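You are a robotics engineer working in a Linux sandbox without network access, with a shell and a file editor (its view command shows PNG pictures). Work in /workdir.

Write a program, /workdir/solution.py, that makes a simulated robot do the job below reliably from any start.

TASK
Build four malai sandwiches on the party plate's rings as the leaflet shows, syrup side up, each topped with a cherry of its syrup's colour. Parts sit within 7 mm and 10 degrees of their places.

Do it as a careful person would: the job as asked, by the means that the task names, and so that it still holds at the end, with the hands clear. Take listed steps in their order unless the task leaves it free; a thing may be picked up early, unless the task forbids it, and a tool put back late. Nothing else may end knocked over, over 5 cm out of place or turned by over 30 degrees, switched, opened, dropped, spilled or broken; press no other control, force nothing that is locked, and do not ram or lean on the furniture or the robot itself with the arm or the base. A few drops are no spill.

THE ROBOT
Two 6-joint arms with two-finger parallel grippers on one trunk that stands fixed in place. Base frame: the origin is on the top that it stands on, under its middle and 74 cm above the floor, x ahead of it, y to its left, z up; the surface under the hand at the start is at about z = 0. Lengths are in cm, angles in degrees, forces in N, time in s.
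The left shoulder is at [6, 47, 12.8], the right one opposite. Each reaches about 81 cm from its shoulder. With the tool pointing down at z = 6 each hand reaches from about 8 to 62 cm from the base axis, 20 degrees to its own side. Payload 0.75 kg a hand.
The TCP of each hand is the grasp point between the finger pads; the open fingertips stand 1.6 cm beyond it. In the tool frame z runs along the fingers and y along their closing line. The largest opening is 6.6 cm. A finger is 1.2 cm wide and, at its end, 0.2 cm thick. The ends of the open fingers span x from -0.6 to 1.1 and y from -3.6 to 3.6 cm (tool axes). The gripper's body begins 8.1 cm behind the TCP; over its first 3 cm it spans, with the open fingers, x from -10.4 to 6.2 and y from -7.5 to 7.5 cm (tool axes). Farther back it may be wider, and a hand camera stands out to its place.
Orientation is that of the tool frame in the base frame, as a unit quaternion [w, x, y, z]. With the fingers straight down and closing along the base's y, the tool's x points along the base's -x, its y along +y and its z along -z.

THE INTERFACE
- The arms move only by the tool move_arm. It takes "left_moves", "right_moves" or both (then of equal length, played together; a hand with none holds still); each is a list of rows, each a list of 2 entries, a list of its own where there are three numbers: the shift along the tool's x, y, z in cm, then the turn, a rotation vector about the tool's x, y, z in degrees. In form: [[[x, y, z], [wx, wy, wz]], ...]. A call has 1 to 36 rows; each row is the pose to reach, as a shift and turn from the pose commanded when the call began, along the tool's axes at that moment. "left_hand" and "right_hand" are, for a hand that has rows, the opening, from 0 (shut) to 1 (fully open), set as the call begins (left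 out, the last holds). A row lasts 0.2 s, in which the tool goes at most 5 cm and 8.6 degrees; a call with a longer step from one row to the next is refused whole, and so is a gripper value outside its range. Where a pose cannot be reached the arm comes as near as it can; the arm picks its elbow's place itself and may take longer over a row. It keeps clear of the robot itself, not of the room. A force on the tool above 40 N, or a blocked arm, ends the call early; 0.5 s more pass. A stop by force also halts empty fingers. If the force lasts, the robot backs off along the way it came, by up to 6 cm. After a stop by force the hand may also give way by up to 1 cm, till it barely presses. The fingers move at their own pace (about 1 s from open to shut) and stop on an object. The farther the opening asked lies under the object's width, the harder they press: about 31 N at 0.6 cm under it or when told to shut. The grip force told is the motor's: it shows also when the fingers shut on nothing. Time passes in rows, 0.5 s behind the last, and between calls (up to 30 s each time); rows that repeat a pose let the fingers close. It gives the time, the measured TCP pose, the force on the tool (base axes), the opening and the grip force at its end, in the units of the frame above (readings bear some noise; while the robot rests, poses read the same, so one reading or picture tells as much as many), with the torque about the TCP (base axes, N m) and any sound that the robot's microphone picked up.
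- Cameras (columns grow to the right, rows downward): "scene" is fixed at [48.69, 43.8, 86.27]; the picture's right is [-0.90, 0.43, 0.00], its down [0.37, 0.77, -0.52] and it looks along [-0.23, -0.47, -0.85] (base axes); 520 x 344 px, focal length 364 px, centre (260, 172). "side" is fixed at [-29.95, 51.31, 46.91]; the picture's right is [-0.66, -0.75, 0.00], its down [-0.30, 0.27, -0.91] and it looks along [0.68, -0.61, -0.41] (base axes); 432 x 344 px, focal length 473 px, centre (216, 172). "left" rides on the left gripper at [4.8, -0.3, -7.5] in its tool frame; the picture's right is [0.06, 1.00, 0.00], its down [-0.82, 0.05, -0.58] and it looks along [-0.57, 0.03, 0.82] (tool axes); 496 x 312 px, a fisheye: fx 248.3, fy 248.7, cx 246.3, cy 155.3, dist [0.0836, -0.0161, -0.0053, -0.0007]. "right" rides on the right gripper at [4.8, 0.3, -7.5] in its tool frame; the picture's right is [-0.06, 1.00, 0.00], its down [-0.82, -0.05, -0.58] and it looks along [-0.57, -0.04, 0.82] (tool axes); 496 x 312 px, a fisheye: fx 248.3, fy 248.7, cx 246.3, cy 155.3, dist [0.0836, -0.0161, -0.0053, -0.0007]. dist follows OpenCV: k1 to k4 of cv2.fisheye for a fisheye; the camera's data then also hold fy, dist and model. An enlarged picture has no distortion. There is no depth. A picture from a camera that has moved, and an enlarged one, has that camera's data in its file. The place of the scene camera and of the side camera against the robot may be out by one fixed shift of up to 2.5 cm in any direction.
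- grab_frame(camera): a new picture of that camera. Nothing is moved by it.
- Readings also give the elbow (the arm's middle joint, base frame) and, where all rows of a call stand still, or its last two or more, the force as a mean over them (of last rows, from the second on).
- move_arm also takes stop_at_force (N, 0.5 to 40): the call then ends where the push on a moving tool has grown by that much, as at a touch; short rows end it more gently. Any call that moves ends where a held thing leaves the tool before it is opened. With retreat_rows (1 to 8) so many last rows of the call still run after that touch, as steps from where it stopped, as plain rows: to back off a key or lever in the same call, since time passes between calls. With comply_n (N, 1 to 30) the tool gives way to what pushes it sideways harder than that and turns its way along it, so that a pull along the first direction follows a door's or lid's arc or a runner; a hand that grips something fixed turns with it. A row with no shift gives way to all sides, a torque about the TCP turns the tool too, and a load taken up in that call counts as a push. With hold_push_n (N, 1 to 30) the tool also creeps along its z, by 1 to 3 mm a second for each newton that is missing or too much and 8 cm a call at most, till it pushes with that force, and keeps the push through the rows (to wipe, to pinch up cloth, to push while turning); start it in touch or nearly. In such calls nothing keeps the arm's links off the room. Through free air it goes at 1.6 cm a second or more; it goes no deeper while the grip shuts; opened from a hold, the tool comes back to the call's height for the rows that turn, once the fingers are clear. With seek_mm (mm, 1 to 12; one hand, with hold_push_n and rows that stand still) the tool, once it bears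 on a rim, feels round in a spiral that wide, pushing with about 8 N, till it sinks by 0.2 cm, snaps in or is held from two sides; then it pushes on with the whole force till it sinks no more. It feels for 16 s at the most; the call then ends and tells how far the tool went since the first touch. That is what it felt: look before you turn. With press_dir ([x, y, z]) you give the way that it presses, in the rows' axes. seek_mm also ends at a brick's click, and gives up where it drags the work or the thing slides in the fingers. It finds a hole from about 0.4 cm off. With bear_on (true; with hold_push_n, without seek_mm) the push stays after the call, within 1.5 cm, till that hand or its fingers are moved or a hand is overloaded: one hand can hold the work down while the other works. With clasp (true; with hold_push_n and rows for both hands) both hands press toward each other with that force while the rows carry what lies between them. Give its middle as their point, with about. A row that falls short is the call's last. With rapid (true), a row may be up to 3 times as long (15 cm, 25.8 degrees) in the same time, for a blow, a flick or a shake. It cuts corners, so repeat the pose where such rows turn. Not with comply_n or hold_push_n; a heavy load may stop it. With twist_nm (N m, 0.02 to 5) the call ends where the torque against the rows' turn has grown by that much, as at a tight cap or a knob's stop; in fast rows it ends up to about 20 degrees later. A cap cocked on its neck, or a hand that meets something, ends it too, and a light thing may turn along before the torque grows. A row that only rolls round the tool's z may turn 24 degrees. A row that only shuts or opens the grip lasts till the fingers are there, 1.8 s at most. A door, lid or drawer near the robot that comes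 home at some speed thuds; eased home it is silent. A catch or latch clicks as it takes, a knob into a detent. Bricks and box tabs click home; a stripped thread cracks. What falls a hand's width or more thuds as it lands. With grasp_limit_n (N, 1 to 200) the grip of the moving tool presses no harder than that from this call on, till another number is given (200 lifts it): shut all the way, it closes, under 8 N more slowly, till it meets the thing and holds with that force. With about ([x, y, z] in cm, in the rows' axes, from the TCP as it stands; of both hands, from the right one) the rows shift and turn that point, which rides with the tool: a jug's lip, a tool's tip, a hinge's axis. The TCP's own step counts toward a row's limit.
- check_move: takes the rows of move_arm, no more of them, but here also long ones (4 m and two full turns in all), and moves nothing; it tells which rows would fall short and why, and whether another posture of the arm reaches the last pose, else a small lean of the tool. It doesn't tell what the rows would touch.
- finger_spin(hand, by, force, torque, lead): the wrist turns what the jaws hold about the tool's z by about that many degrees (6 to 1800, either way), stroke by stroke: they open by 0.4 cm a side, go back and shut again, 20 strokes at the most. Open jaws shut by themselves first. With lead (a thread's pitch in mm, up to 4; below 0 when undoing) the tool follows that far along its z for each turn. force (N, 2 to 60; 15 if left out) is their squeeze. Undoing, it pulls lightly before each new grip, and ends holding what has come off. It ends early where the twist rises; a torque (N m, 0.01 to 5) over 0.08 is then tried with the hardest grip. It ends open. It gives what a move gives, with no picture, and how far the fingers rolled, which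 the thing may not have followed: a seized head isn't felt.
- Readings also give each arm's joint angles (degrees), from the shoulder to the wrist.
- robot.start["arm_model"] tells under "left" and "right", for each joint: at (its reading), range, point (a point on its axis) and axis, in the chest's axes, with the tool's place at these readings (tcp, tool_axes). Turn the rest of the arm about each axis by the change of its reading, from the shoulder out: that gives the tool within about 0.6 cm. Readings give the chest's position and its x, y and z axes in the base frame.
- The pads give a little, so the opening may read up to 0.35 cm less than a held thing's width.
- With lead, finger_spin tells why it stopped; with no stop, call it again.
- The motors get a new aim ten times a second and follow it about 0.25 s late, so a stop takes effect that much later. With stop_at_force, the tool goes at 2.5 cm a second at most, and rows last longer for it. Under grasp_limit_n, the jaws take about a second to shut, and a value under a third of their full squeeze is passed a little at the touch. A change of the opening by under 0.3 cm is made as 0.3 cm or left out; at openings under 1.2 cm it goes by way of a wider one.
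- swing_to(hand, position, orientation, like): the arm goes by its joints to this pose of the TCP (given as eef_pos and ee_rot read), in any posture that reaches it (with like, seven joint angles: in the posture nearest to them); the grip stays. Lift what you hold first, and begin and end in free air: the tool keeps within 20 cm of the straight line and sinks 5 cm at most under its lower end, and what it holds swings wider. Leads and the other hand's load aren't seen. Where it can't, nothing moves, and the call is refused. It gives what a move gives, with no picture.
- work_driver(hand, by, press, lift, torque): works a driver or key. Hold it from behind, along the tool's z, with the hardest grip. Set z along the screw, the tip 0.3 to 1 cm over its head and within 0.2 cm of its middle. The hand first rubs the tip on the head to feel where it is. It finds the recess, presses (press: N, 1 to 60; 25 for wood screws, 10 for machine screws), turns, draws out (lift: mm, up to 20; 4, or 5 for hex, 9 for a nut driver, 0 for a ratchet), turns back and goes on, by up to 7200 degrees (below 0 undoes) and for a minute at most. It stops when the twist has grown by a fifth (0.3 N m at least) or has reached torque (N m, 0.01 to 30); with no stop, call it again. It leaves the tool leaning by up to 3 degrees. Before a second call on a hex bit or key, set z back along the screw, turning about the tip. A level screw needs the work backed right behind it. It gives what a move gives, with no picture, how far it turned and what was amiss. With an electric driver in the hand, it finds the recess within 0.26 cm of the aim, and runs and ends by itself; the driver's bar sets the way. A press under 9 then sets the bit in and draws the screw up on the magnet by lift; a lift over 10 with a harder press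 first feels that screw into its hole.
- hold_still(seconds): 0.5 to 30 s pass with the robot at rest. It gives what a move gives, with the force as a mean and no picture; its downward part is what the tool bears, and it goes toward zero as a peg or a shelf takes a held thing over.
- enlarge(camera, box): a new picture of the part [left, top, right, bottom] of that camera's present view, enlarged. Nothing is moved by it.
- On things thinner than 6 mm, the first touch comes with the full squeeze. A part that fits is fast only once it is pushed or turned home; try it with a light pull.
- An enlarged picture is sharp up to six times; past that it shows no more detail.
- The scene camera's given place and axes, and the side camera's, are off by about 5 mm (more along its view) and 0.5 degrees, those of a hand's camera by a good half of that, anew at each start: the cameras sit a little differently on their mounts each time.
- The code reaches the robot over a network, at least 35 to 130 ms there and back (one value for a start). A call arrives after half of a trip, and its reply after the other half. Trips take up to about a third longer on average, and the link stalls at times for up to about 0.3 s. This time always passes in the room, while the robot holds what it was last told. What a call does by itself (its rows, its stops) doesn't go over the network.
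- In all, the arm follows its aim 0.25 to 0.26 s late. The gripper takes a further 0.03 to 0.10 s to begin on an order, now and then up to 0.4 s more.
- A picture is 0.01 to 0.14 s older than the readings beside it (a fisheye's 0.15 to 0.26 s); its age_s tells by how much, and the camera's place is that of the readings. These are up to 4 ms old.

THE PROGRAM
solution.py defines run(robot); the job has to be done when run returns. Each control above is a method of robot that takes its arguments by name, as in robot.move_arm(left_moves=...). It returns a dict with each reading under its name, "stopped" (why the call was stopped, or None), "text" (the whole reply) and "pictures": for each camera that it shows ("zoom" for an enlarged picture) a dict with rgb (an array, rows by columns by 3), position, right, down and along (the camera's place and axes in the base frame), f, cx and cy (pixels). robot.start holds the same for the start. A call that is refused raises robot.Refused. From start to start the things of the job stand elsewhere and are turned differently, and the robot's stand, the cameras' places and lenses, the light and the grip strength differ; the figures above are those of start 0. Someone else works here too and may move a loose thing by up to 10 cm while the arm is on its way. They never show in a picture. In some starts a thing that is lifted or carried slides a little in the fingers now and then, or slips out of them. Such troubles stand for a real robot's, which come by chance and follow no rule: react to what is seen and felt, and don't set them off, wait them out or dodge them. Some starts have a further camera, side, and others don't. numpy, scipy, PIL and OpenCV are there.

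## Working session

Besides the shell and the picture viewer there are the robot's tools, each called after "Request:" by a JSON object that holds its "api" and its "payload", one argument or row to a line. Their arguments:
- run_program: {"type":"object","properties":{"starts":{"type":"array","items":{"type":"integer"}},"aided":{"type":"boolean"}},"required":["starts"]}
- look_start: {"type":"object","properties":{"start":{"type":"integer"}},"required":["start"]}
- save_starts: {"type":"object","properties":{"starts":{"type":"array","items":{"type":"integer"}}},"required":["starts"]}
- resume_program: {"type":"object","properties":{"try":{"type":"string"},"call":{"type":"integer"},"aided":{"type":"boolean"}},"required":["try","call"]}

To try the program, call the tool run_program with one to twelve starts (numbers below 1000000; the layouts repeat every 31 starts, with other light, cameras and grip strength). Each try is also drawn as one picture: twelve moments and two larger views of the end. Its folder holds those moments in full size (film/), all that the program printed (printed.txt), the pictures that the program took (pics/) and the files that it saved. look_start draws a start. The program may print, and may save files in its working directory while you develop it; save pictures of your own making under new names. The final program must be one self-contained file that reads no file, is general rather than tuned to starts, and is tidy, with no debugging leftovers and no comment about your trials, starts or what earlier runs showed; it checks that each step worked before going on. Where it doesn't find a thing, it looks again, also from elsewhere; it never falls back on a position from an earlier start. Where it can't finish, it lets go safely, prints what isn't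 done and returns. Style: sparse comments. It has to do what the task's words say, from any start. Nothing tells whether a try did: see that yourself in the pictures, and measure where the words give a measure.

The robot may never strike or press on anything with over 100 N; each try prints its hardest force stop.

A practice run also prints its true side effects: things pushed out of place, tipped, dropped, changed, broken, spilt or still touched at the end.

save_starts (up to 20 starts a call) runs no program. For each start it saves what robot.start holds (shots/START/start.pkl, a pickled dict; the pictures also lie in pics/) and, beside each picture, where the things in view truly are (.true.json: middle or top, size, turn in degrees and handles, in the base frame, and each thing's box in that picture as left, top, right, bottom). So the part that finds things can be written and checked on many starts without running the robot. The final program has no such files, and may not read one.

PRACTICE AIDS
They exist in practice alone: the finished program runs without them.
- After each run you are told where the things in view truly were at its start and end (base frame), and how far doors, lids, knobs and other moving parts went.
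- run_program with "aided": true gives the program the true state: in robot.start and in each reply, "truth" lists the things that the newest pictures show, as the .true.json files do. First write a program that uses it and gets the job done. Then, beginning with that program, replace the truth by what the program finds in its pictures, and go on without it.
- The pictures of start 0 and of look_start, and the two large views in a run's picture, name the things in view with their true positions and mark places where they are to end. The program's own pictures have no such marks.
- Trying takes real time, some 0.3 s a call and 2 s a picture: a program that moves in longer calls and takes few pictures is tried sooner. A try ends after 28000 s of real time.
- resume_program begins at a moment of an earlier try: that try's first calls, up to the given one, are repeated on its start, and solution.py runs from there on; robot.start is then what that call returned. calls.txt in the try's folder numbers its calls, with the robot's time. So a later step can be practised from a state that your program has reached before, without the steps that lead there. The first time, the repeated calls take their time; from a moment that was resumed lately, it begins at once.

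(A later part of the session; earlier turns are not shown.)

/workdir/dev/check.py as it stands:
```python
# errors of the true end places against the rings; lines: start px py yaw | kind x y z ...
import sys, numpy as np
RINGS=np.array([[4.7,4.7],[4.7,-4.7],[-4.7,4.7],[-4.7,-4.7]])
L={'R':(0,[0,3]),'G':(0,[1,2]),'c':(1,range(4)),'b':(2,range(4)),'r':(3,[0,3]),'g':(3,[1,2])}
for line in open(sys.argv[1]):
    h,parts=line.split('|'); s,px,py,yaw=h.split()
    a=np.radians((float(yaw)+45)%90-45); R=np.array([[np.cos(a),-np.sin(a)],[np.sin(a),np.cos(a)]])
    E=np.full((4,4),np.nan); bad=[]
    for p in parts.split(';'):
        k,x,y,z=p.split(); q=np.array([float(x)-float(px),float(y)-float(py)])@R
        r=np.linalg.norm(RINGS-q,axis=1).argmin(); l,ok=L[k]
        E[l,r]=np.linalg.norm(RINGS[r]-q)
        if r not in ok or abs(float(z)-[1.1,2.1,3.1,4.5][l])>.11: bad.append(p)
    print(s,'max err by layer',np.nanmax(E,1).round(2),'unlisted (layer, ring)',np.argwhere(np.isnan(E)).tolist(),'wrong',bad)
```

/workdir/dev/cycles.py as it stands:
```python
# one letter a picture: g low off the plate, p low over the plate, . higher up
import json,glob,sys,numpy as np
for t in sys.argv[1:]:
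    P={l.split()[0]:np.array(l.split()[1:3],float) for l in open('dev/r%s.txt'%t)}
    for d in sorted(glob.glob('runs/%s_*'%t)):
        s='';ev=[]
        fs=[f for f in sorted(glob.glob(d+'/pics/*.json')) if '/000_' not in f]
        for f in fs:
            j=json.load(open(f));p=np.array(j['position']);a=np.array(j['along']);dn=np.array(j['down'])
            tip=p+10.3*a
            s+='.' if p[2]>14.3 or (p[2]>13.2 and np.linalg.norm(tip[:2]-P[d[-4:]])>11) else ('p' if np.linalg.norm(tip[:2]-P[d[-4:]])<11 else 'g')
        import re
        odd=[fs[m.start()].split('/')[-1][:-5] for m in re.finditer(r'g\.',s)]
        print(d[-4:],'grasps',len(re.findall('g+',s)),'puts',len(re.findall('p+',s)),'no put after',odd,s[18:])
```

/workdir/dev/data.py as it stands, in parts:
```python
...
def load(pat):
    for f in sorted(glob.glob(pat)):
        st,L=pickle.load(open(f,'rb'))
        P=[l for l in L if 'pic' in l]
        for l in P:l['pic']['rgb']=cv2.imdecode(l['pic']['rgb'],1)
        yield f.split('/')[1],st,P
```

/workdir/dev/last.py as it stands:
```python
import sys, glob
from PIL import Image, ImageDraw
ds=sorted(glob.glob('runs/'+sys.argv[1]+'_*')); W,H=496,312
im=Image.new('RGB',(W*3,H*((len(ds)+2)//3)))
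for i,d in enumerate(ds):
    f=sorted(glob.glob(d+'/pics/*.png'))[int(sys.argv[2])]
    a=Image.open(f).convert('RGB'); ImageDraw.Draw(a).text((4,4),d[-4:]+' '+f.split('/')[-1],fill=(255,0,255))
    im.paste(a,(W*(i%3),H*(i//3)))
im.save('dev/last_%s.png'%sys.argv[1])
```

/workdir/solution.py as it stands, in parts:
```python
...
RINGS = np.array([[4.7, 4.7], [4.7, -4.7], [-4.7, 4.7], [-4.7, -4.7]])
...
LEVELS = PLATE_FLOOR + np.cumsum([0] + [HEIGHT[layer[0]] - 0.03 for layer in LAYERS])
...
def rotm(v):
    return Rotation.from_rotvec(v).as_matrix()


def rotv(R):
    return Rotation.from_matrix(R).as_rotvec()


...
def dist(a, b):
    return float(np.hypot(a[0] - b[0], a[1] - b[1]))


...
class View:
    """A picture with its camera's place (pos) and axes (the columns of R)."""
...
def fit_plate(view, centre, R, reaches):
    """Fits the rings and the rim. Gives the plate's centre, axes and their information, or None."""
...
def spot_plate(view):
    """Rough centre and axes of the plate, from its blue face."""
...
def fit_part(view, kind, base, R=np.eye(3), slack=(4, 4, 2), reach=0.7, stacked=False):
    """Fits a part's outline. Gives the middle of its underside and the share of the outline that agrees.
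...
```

```bash
cd /workdir && cat > dev/r026.txt <<'E'
3121 26.1 -1.5 -90|R 21.3 -6.2 1.1;c 21.2 -6.3 2.1;b 21.4 3.0 3.1;r 30.7 3.2 4.5;G 30.6 -6.1 1.1;c 30.7 -6.4 2.1;b 31.0 3.2 3.1;g 21.1 3.2 4.5;R 30.8 3.3 1.1;c 30.5 3.2 2.1;b 21.6 -6.0 3.1;r 21.3 -6.1 4.5;G 21.3 3.2 1.1;c 21.4 3.2 2.1;b 31.0 -6.2 3.1
3122 30.7 -7.0 -90|R 35.3 -2.3 1.1;c 26.1 -11.7 2.1;b 26.0 -2.3 3.1;r 35.4 -2.2 4.5;G 35.3 -11.2 1.1;c 35.4 -2.2 2.1;b 35.5 -2.4 3.1;g 26.0 -2.2 4.5;R 26.0 -11.5 1.1;c 35.2 -11.7 2.1;b 26.1 -11.6 3.1;r 25.9 -11.7 4.5;G 25.9 -2.1 1.1;c 26.1 -2.4 2.1;b 35.5 -11.6 3.1
3123 33.4 -6.6 -87|R 37.8 -1.5 1.1;c 28.9 -11.4 2.1;b 28.5 -2.3 3.1;r 37.7 -1.7 4.5;G 38.2 -10.6 1.1;c 38.2 -11.2 2.1;b 37.9 -1.8 3.1;g 28.5 -2.0 4.5;R 28.8 -11.3 1.1;c 37.7 -1.7 2.1;b 29.0 -11.4 3.1;r 29.0 -11.6 4.5;G 28.4 -1.9 1.1;c 28.5 -2.1 2.1;b 38.4 -10.9 3.1
3124 33.8 -8.0 -173|R 37.7 -2.4 1.1;c 29.9 -13.3 2.1;b 28.5 -4.0 3.1;r 37.9 -2.5 4.5;G 39.0 -11.9 1.1;c 39.0 -12.0 2.1;b 38.0 -2.8 3.1;g 28.8 -3.7 4.5;R 29.8 -13.0 1.1;c 37.9 -2.7 2.1;b 30.0 -13.2 3.1;r 29.6 -13.4 4.5;G 28.5 -3.8 1.1;c 28.5 -4.0 2.1;b 39.3 -12.1 3.1
3125 34.4 -1.1 3|R 38.8 3.8 1.1;c 29.9 -5.9 2.1;b 29.5 3.4 3.1;r 38.8 3.9 4.5;G 39.3 -5.5 1.1;c 39.1 -5.6 2.1;b 38.9 3.8 3.1;g 29.4 3.3 4.5;R 29.9 -6.0 1.1;c 38.9 3.8 2.1;b 29.9 -5.9 3.1;r 30.0 -6.2 4.5;G 29.3 3.4 1.1;c 29.5 3.6 2.1;b 39.5 -5.5 3.1
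3126 35.3 -6.8 -84|R 39.5 -1.6 1.1;c 30.2 -2.5 2.1;b 30.2 -2.6 3.1;r 39.4 -1.5 4.5;G 40.3 -11.1 1.1;c 40.4 -11.1 2.1;b 39.6 -1.7 3.1;g 30.2 -2.4 4.5;R 30.9 -11.8 1.1;c 39.4 -1.7 2.1;b 31.4 -12.1 3.1;r 31.1 -12.1 4.5;G 30.1 -2.5 1.1;c 31.2 -12.1 2.1;b 40.6 -11.1 3.1
3127 34.4 -4.8 -98|R 39.8 -0.8 1.1;c 29.2 -8.7 2.1;b 30.5 0.5 3.1;r 39.8 -0.9 4.5;G 38.2 -10.0 1.1;c 38.3 -10.2 2.1;b 39.8 -1.0 3.1;g 30.5 0.5 4.5;R 29.1 -8.6 1.1;c 39.8 -1.0 2.1;b 29.3 -8.7 3.1;r 29.1 -8.8 4.5;G 30.4 0.7 1.1;c 30.5 0.5 2.1;b 38.5 -10.0 3.1
3128 31.9 -7.2 -93|R 36.7 -2.8 1.1;c 26.8 -11.7 2.1;b 27.4 -2.4 3.1;r 36.7 -2.7 4.5;G 36.2 -11.9 1.1;c 36.2 -12.4 2.1;b 36.9 -2.8 3.1;g 27.5 -2.2 4.5;R 26.8 -11.5 1.1;c 36.8 -2.7 2.1;b 27.0 -11.5 3.1;r 26.8 -11.7 4.5;G 27.5 -2.1 1.1;c 27.4 -2.1 2.1;b 36.4 -12.2 3.1
3129 34.3 -0.6 -89|R 29.6 -5.2 1.1;c 29.9 -5.5 2.1;b 29.6 3.9 3.1;r 38.8 4.2 4.5;G 38.8 -5.0 1.1;c 39.0 -5.3 2.1;b 38.9 4.2 3.1;g 29.4 4.1 4.5;R 38.8 4.2 1.1;c 38.8 4.2 2.1;b 29.7 -5.3 3.1;r 29.7 -5.4 4.5;G 29.5 4.1 1.1;c 29.3 3.9 2.1;b 39.1 -5.2 3.1
3130 33.0 -6.5 -91|R 37.9 -1.7 1.1;c 28.1 -11.2 2.1;b 28.3 -1.8 3.1;r 37.7 -1.9 4.5;G 37.4 -11.2 1.1;c 37.4 -11.5 2.1;b 38.0 -2.0 3.1;g 28.3 -1.6 4.5;R 28.0 -10.9 1.1;c 37.7 -1.9 2.1;b 28.3 -11.1 3.1;r 28.2 -11.2 4.5;G 28.4 -1.7 1.1;c 28.5 -1.7 2.1;b 37.7 -11.4 3.1
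E
python dev/check.py dev/r026.txt; cat runs/026_*/printed.txt; python dev/cycles.py 026; python dev/last.py 026 -3; md5sum solution.py runs/02[456]_*/solution.py | cut -c1-32 | uniq -c
```

```text
3121 max err by layer [0.22 0.3  0.28 0.3 ] unlisted (layer, ring) [[3, 1]] wrong []
3122 max err by layer [0.51 0.2  0.14 0.1 ] unlisted (layer, ring) [[3, 1]] wrong []
3123 max err by layer [0.47 0.21 0.16 0.16] unlisted (layer, ring) [[3, 1]] wrong []
3124 max err by layer [0.41 0.2  0.29 0.32] unlisted (layer, ring) [[3, 1]] wrong []
3125 max err by layer [0.17 0.26 0.17 0.17] unlisted (layer, ring) [[3, 1]] wrong []
3126 max err by layer [0.27 0.16 0.31 0.23] unlisted (layer, ring) [[3, 1]] wrong []
3127 max err by layer [0.23 0.22 0.23 0.14] unlisted (layer, ring) [[3, 1]] wrong []
3128 max err by layer [0.28 0.3  0.15 0.17] unlisted (layer, ring) [[3, 1]] wrong []
3129 max err by layer [0.36 0.25 0.14 0.14] unlisted (layer, ring) [[3, 1]] wrong []
3130 max err by layer [0.31 0.31 0.25 0.14] unlisted (layer, ring) [[3, 1]] wrong []
3121 grasps 16 puts 16 no put after [] ...gp..gp..gp..gp......gp..gp..gp..gp......gp..gp..gp..gp......gp..gp..gp..gp.....
3122 grasps 16 puts 16 no put after [] ...gp..gp..gp..gp......gp..gp..gp..gp......gp..gp..gp..gp......gp..gp..gp..gp.....
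3123 grasps 16 puts 16 no put after [] ...gp..gp..gp..gp......gp..gp..gp..gp......gp..gp..gp..gp......gp..gp..gp..gp.....
3124 grasps 16 puts 17 no put after [] ...gp..pp.ggp..gp..gp......gp..gp..gp..gp......gp..gp..gp..gp......gp..gp..gp..gp.....
3125 grasps 17 puts 16 no put after ['084_left'] ...gp..g...gp....gp..gp......gp..gp..gp..gp......gp..gp..gpp..gp......gp..gp..gp..gp.....
3126 grasps 17 puts 16 no put after ['060_left', '425_left'] ...g.....gp..pp..gp..gp..gp......gp..gp..gp..gp......gp..gp..gp..gp......gp..gp..gp..g......
3127 grasps 17 puts 16 no put after ['381_right'] ...gp..gp..gp..gp......gp..gp..gp..gp......gp..gp..gp..gp......gp..gp..g.....gp..gp.....
3128 grasps 17 puts 16 no put after ['189_right'] ...gp..gp..gp..gp......gp..g....gp..gp....gp......gpp..gp..gp..gp......gp..gp..gp..gp.....
3129 grasps 17 puts 16 no put after ['061_left'] ...g.....gp..gp..gp..gp......gp..gp..gp..gp......gp..gp..ggp..gp......gp..gp..gp..gp.....
3130 grasps 16 puts 15 no put after ['398_left'] ...gp..gp..gp..gp......gp..gp..gp..gp......gp..gp..gp..gp......gp..gp..gp....g......
     32 aba469bb1106cb92e94d8487a59e6188
```

View /workdir/dev/last_026.png

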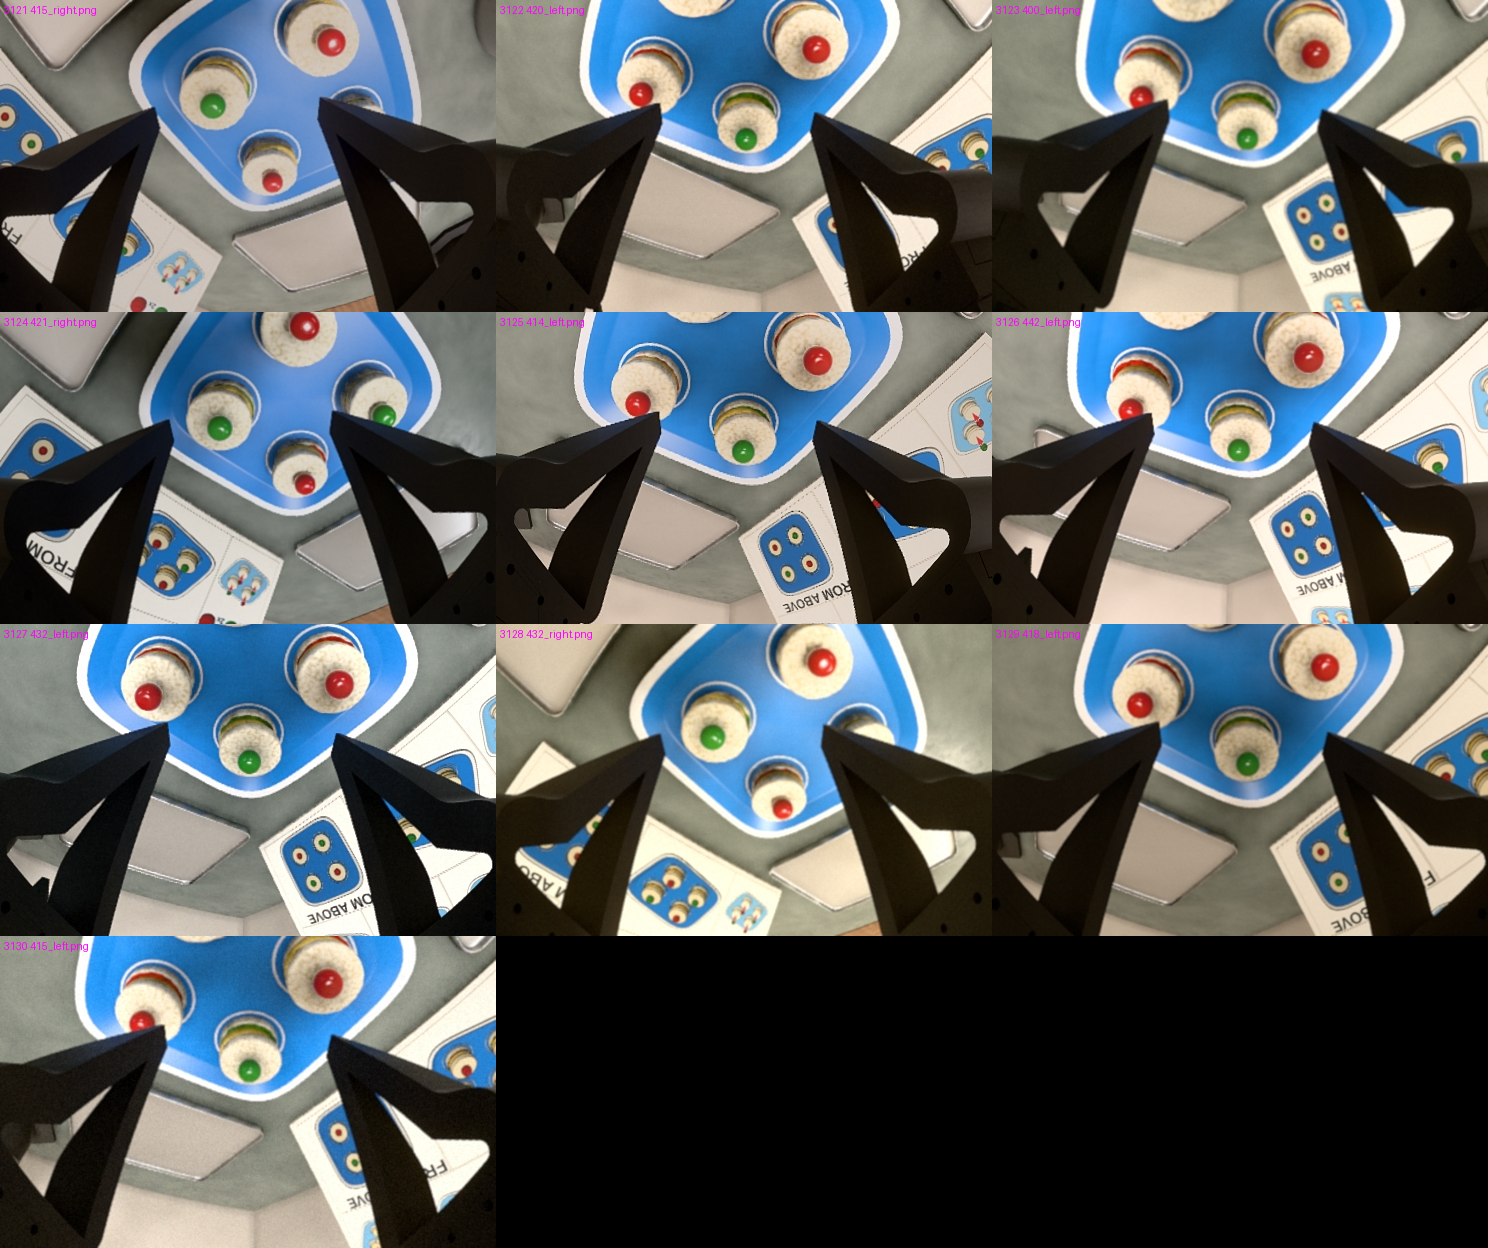

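```bash
cd /workdir && cat > dev/retry.py <<'E'
import sys,glob
from PIL import Image, ImageDraw
ev=[a.split(':') for a in sys.argv[2:]]; W,H=372,234
im=Image.new('RGB',(W*4,H*len(ev)))
for r,(s,n) in enumerate(ev):
    d=glob.glob('runs/02[456]_start'+s)[0]
    fs=sorted(glob.glob(d+'/pics/*.png')); i=[k for k,f in enumerate(fs) if f.split('/')[-1].startswith(n+'_')][0]
    for c,f in enumerate(fs[i-1:i+3]):
        a=Image.open(f).convert('RGB').resize((W,H)); ImageDraw.Draw(a).text((4,4),s+' '+f.split('/')[-1],fill=(255,0,255)); im.paste(a,(W*c,H*r))
im.save(sys.argv[1])
E
python dev/retry.py dev/retry_a.png 3125:084 3126:060 3127:381 3128:189 3129:061
python dev/retry.py dev/retry_b.png 3101:104 3102:131 3102:198 3106:110 3108:185
python dev/retry.py dev/retry_c.png 3111:181 3113:174 3114:109 3112:390 3126:425 3130:398
sed -n 70,92p runs/026_start3125/calls.txt | tr '\n' '|'; echo; sed -n 48,70p runs/026_start3126/calls.txt | tr '\n' '|'; echo; sed -n 48,70p runs/026_start3129/calls.txt | tr '\n' '|'
```

```text
70 116.5 s grab_frame|71 118.0 s move_arm|72 118.0 s grab_frame|73 120.9 s move_arm|74 121.0 s grab_frame|75 122.8 s move_arm|76 122.9 s grab_frame|77 124.7 s move_arm|78 126.9 s move_arm|79 128.4 s move_arm|80 129.3 s move_arm|81 130.9 s move_arm|82 135.9 s move_arm|83 136.0 s grab_frame|84 138.2 s move_arm|85 139.4 s move_arm|86 140.9 s move_arm|87 142.3 s move_arm|88 144.1 s move_arm|89 144.2 s grab_frame|90 149.6 s move_arm|91 149.7 s grab_frame|92 156.5 s move_arm|
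48 83.1 s grab_frame|49 84.5 s move_arm|50 86.1 s move_arm|51 86.2 s grab_frame|52 87.6 s move_arm|53 87.7 s grab_frame|54 91.8 s move_arm|55 91.9 s grab_frame|56 98.7 s move_arm|57 98.8 s grab_frame|58 102.6 s move_arm|59 102.7 s grab_frame|60 104.2 s move_arm|61 106.0 s move_arm|62 106.0 s grab_frame|63 107.9 s move_arm|64 110.0 s move_arm|65 111.5 s move_arm|66 113.1 s move_arm|67 117.2 s move_arm|68 117.3 s grab_frame|69 119.3 s move_arm|70 120.5 s move_arm|
48 86.8 s grab_frame|49 88.3 s move_arm|50 90.4 s move_arm|51 90.5 s grab_frame|52 92.0 s move_arm|53 92.2 s grab_frame|54 96.7 s move_arm|55 96.8 s grab_frame|56 103.7 s move_arm|57 103.8 s grab_frame|58 107.7 s move_arm|59 107.9 s grab_frame|60 109.9 s move_arm|61 111.8 s move_arm|62 111.9 s grab_frame|63 113.8 s move_arm|64 116.2 s move_arm|65 117.7 s move_arm|66 118.7 s move_arm|67 120.4 s move_arm|68 126.0 s move_arm|69 126.2 s grab_frame|70 128.2 s move_arm|
```

View /workdir/dev/retry_a.png

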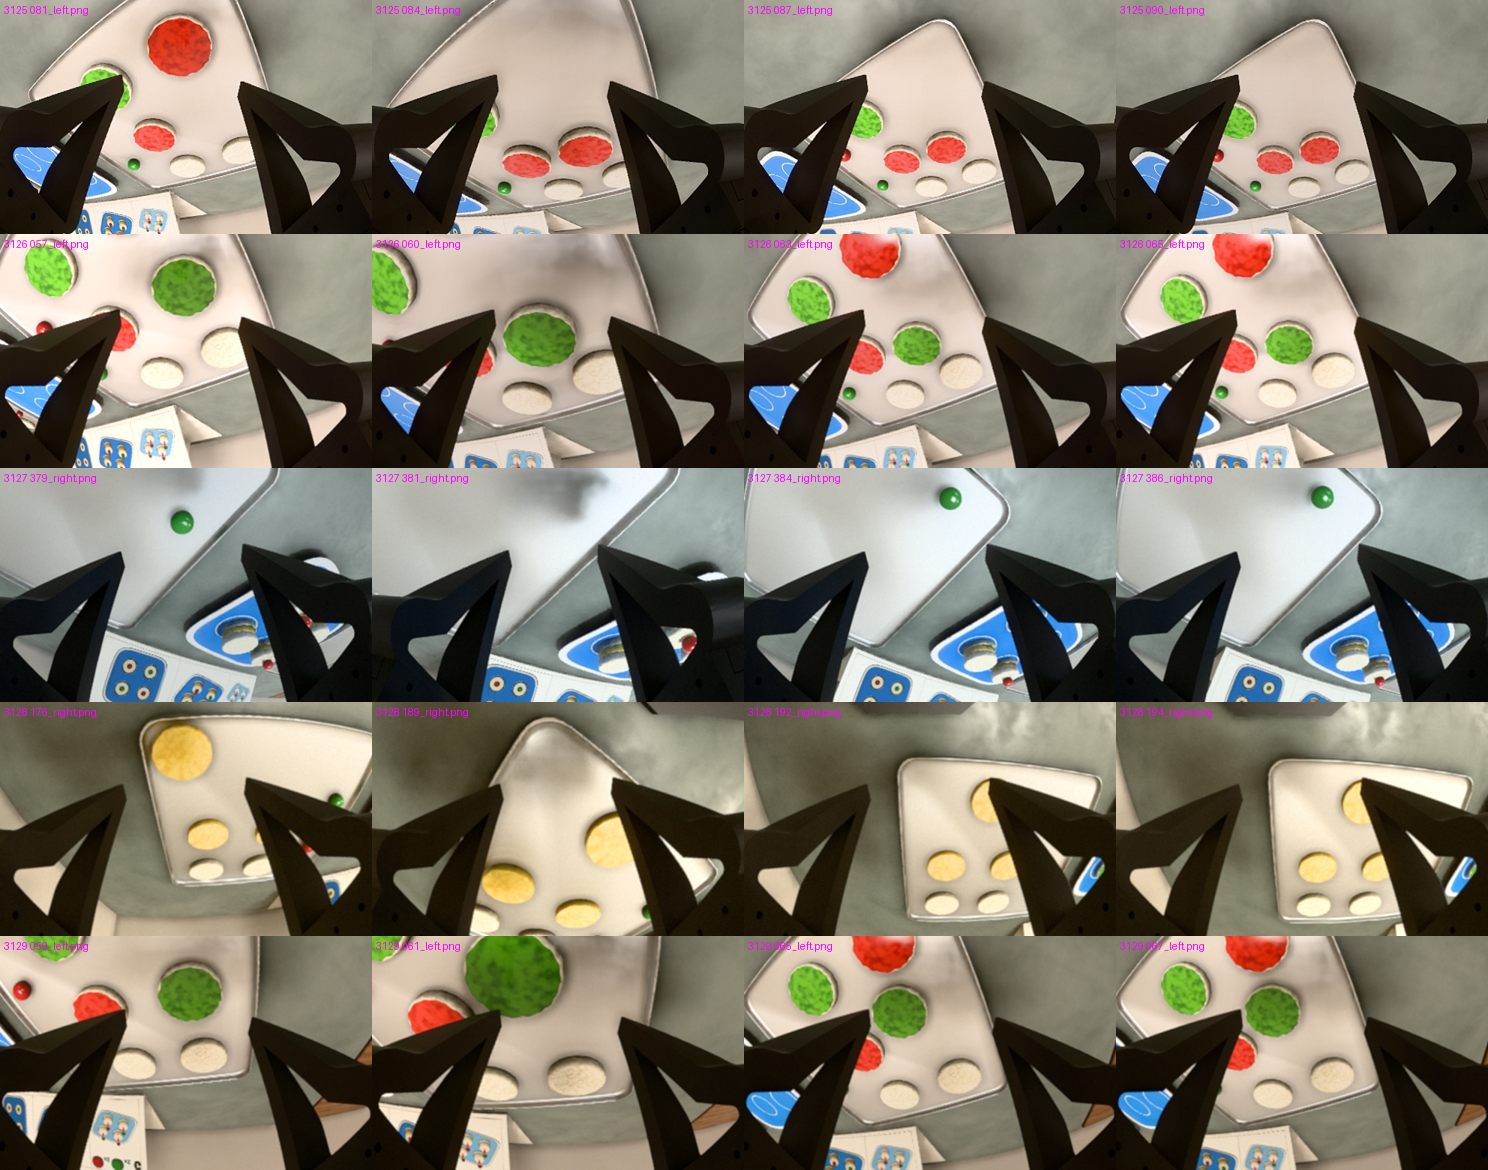

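View /workdir/dev/retry_b.png

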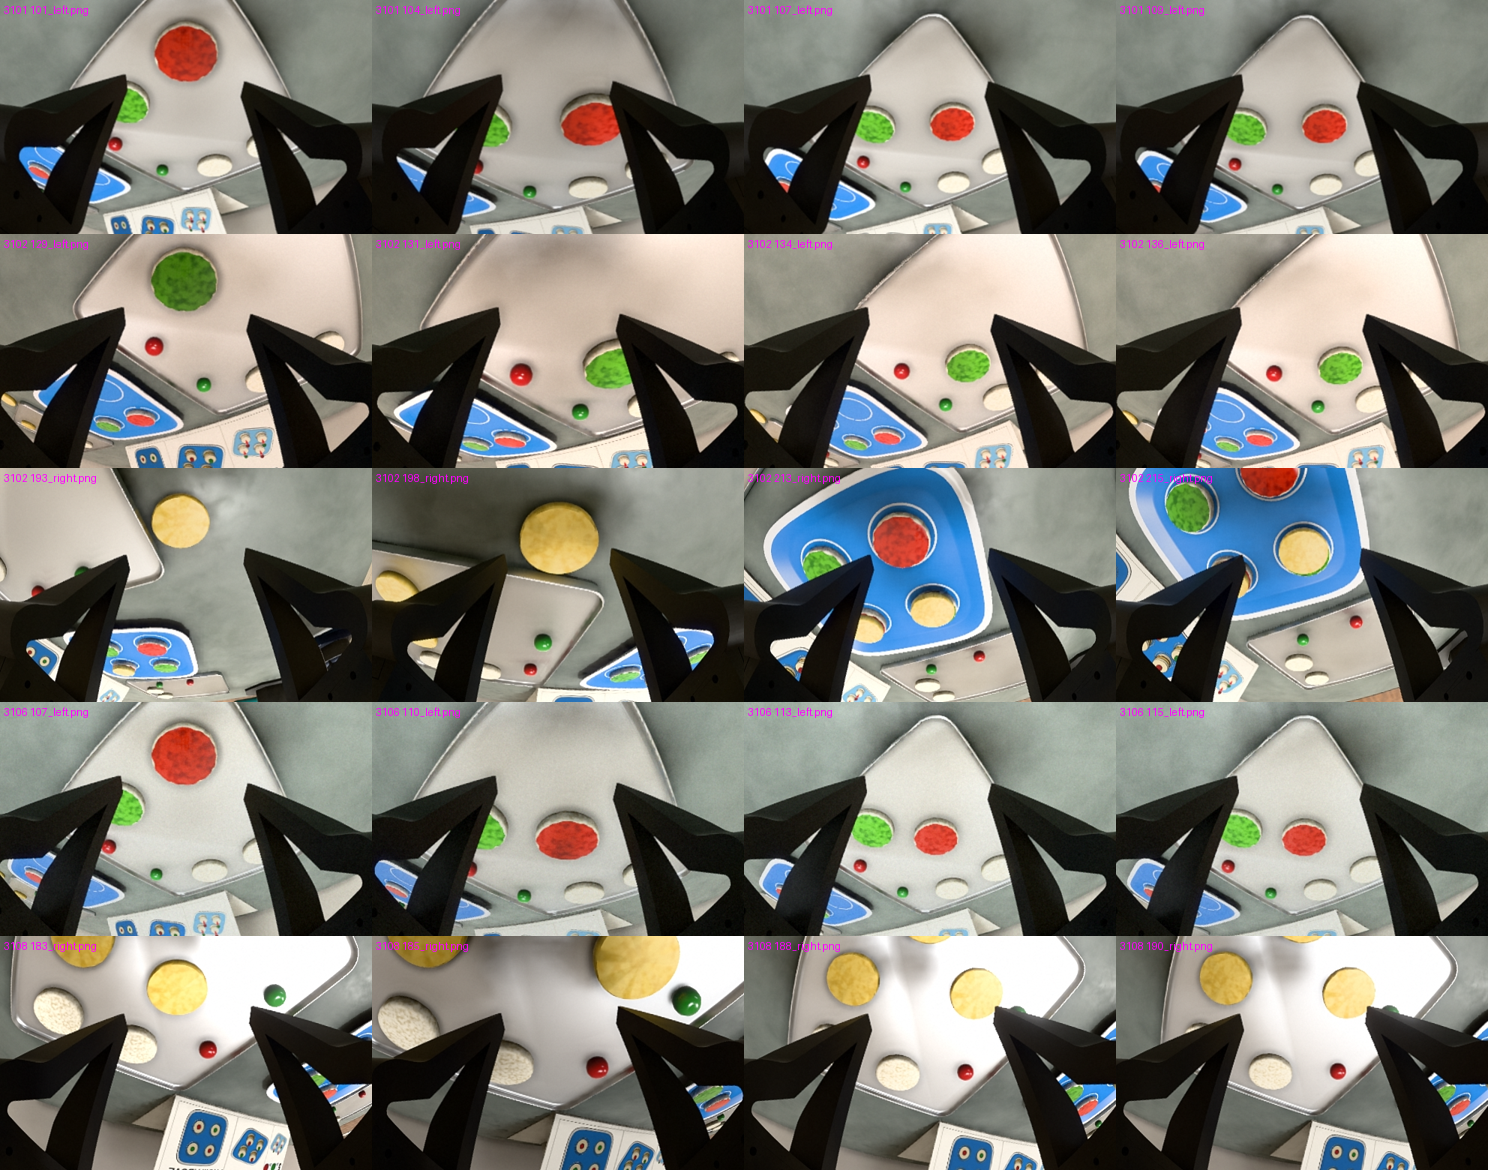

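View /workdir/dev/retry_c.png

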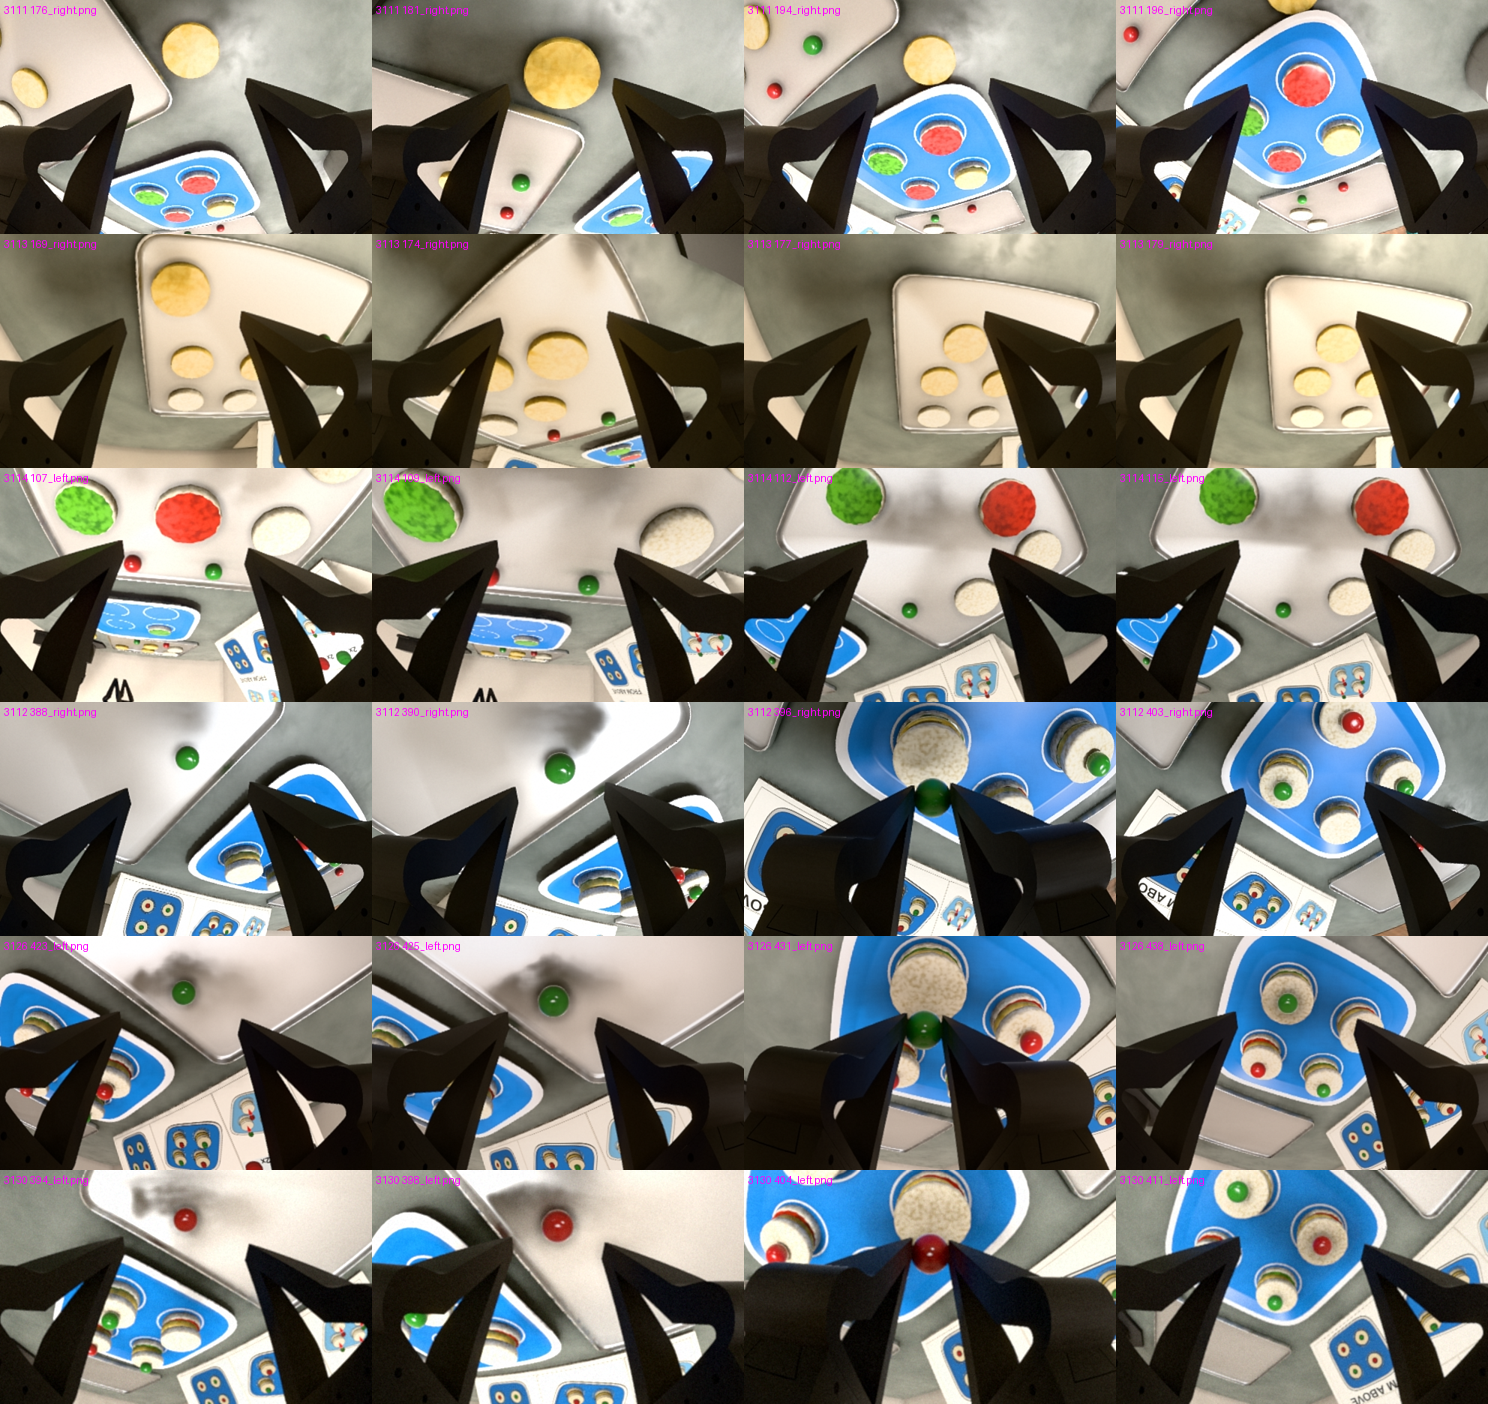

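```bash
cd /workdir && python - <<'E'
import glob, json, numpy as np
from PIL import Image
import solution as S
out=[]
for d in sorted(glob.glob('runs/02[456]_*')):
    res=None
    for f in sorted(glob.glob(d+'/pics/*.png'))[-3:-2]:
        j=json.load(open(f[:-3]+'json')); j['rgb']=np.asarray(Image.open(f).convert('RGB'))
        v=S.View(j); v.free[v.rgb.max(-1)<45]=0
        rough=S.spot_plate(v); fit=rough and S.fit_plate(v,*rough,(30,20,12,6,3,2))
        if not fit: continue
        c,R,_=fit; R=R@S.rotm(S.UP*np.round(-S.rotv(R)[2]/(np.pi/2))*np.pi/2)
        v.pos,v.R=(v.pos-c)@R,R.T@v.R
        aim=np.r_[S.RINGS[1],S.LEVELS[3]]
        b,a=S.fit_part(v,'green cherry',aim,stacked=True); res=(round(S.dist(b,aim),2),round(a,2))
    out.append((d[-4:],res))
print(out); print(max(r[0] for _,r in out if r))
E
md5sum solution.py
```

```text
[('3100', (0.06, np.float64(1.0))), ('3101', (0.15, np.float64(1.0))), ('3102', (0.21, np.float64(1.0))), ('3103', (0.11, np.float64(0.94))), ('3104', (0.09, np.float64(0.97))), ('3105', (0.08, np.float64(1.0))), ('3106', (0.22, np.float64(0.97))), ('3107', (0.15, np.float64(0.55))), ('3108', (0.08, np.float64(1.0))), ('3109', (0.06, np.float64(0.95))), ('3110', (0.2, np.float64(1.0))), ('3111', (0.07, np.float64(1.0))), ('3112', None), ('3113', (0.11, np.float64(1.0))), ('3114', (0.1, np.float64(0.59))), ('3115', (0.26, np.float64(1.0))), ('3116', (0.08, np.float64(0.97))), ('3117', (0.19, np.float64(1.0))), ('3118', (0.18, np.float64(0.59))), ('3119', (0.02, np.float64(0.98))), ('3120', (0.03, np.float64(1.0))), ('3121', (0.16, np.float64(0.98))), ('3122', (0.1, np.float64(0.95))), ('3123', (0.22, np.float64(0.69))), ('3124', (0.14, np.float64(0.92))), ('3125', (0.2, np.float64(1.0))), ('3126', (0.31, np.float64(1.0))), ('3127',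 (0.1, np.float64(1.0))), ('3128', (0.2, np.float64(0.66))), ('3129', (0.19, np.float64(0.89))), ('3130', (0.21, np.float64(0.84)))]
0.31
aba469bb1106cb92e94d8487a59e6188  solution.py
```

```bash
cd /workdir && python - <<'E'
import glob, json, numpy as np
from PIL import Image
import solution as S
for f in sorted(glob.glob('runs/025_start3112/pics/*.png'))[-4:]:
    j=json.load(open(f[:-3]+'json')); j['rgb']=np.asarray(Image.open(f).convert('RGB'))
    v=S.View(j); v.free[v.rgb.max(-1)<25]=0
    fit=S.fit_plate(v,np.array([33.1,-8.5,0]),S.rotm(S.UP*np.radians(4)),(30,20,12,6,3,2))
    if not fit: print(f,None); continue
    c,R,_=fit; v.pos,v.R=(v.pos-c)@R,R.T@v.R
    aim=np.r_[S.RINGS[1],S.LEVELS[3]]
    b,a=S.fit_part(v,'green cherry',aim,stacked=True); print(f,round(S.dist(b,aim),2),round(a,2))
E
```

```text
runs/025_start3112/pics/437_left.png 0.11 0.5
runs/025_start3112/pics/439_left.png 0.19 0.84
runs/025_start3112/pics/441_left.png 0.15 0.53
runs/025_start3112/pics/443_left.png 0.19 0.72
```

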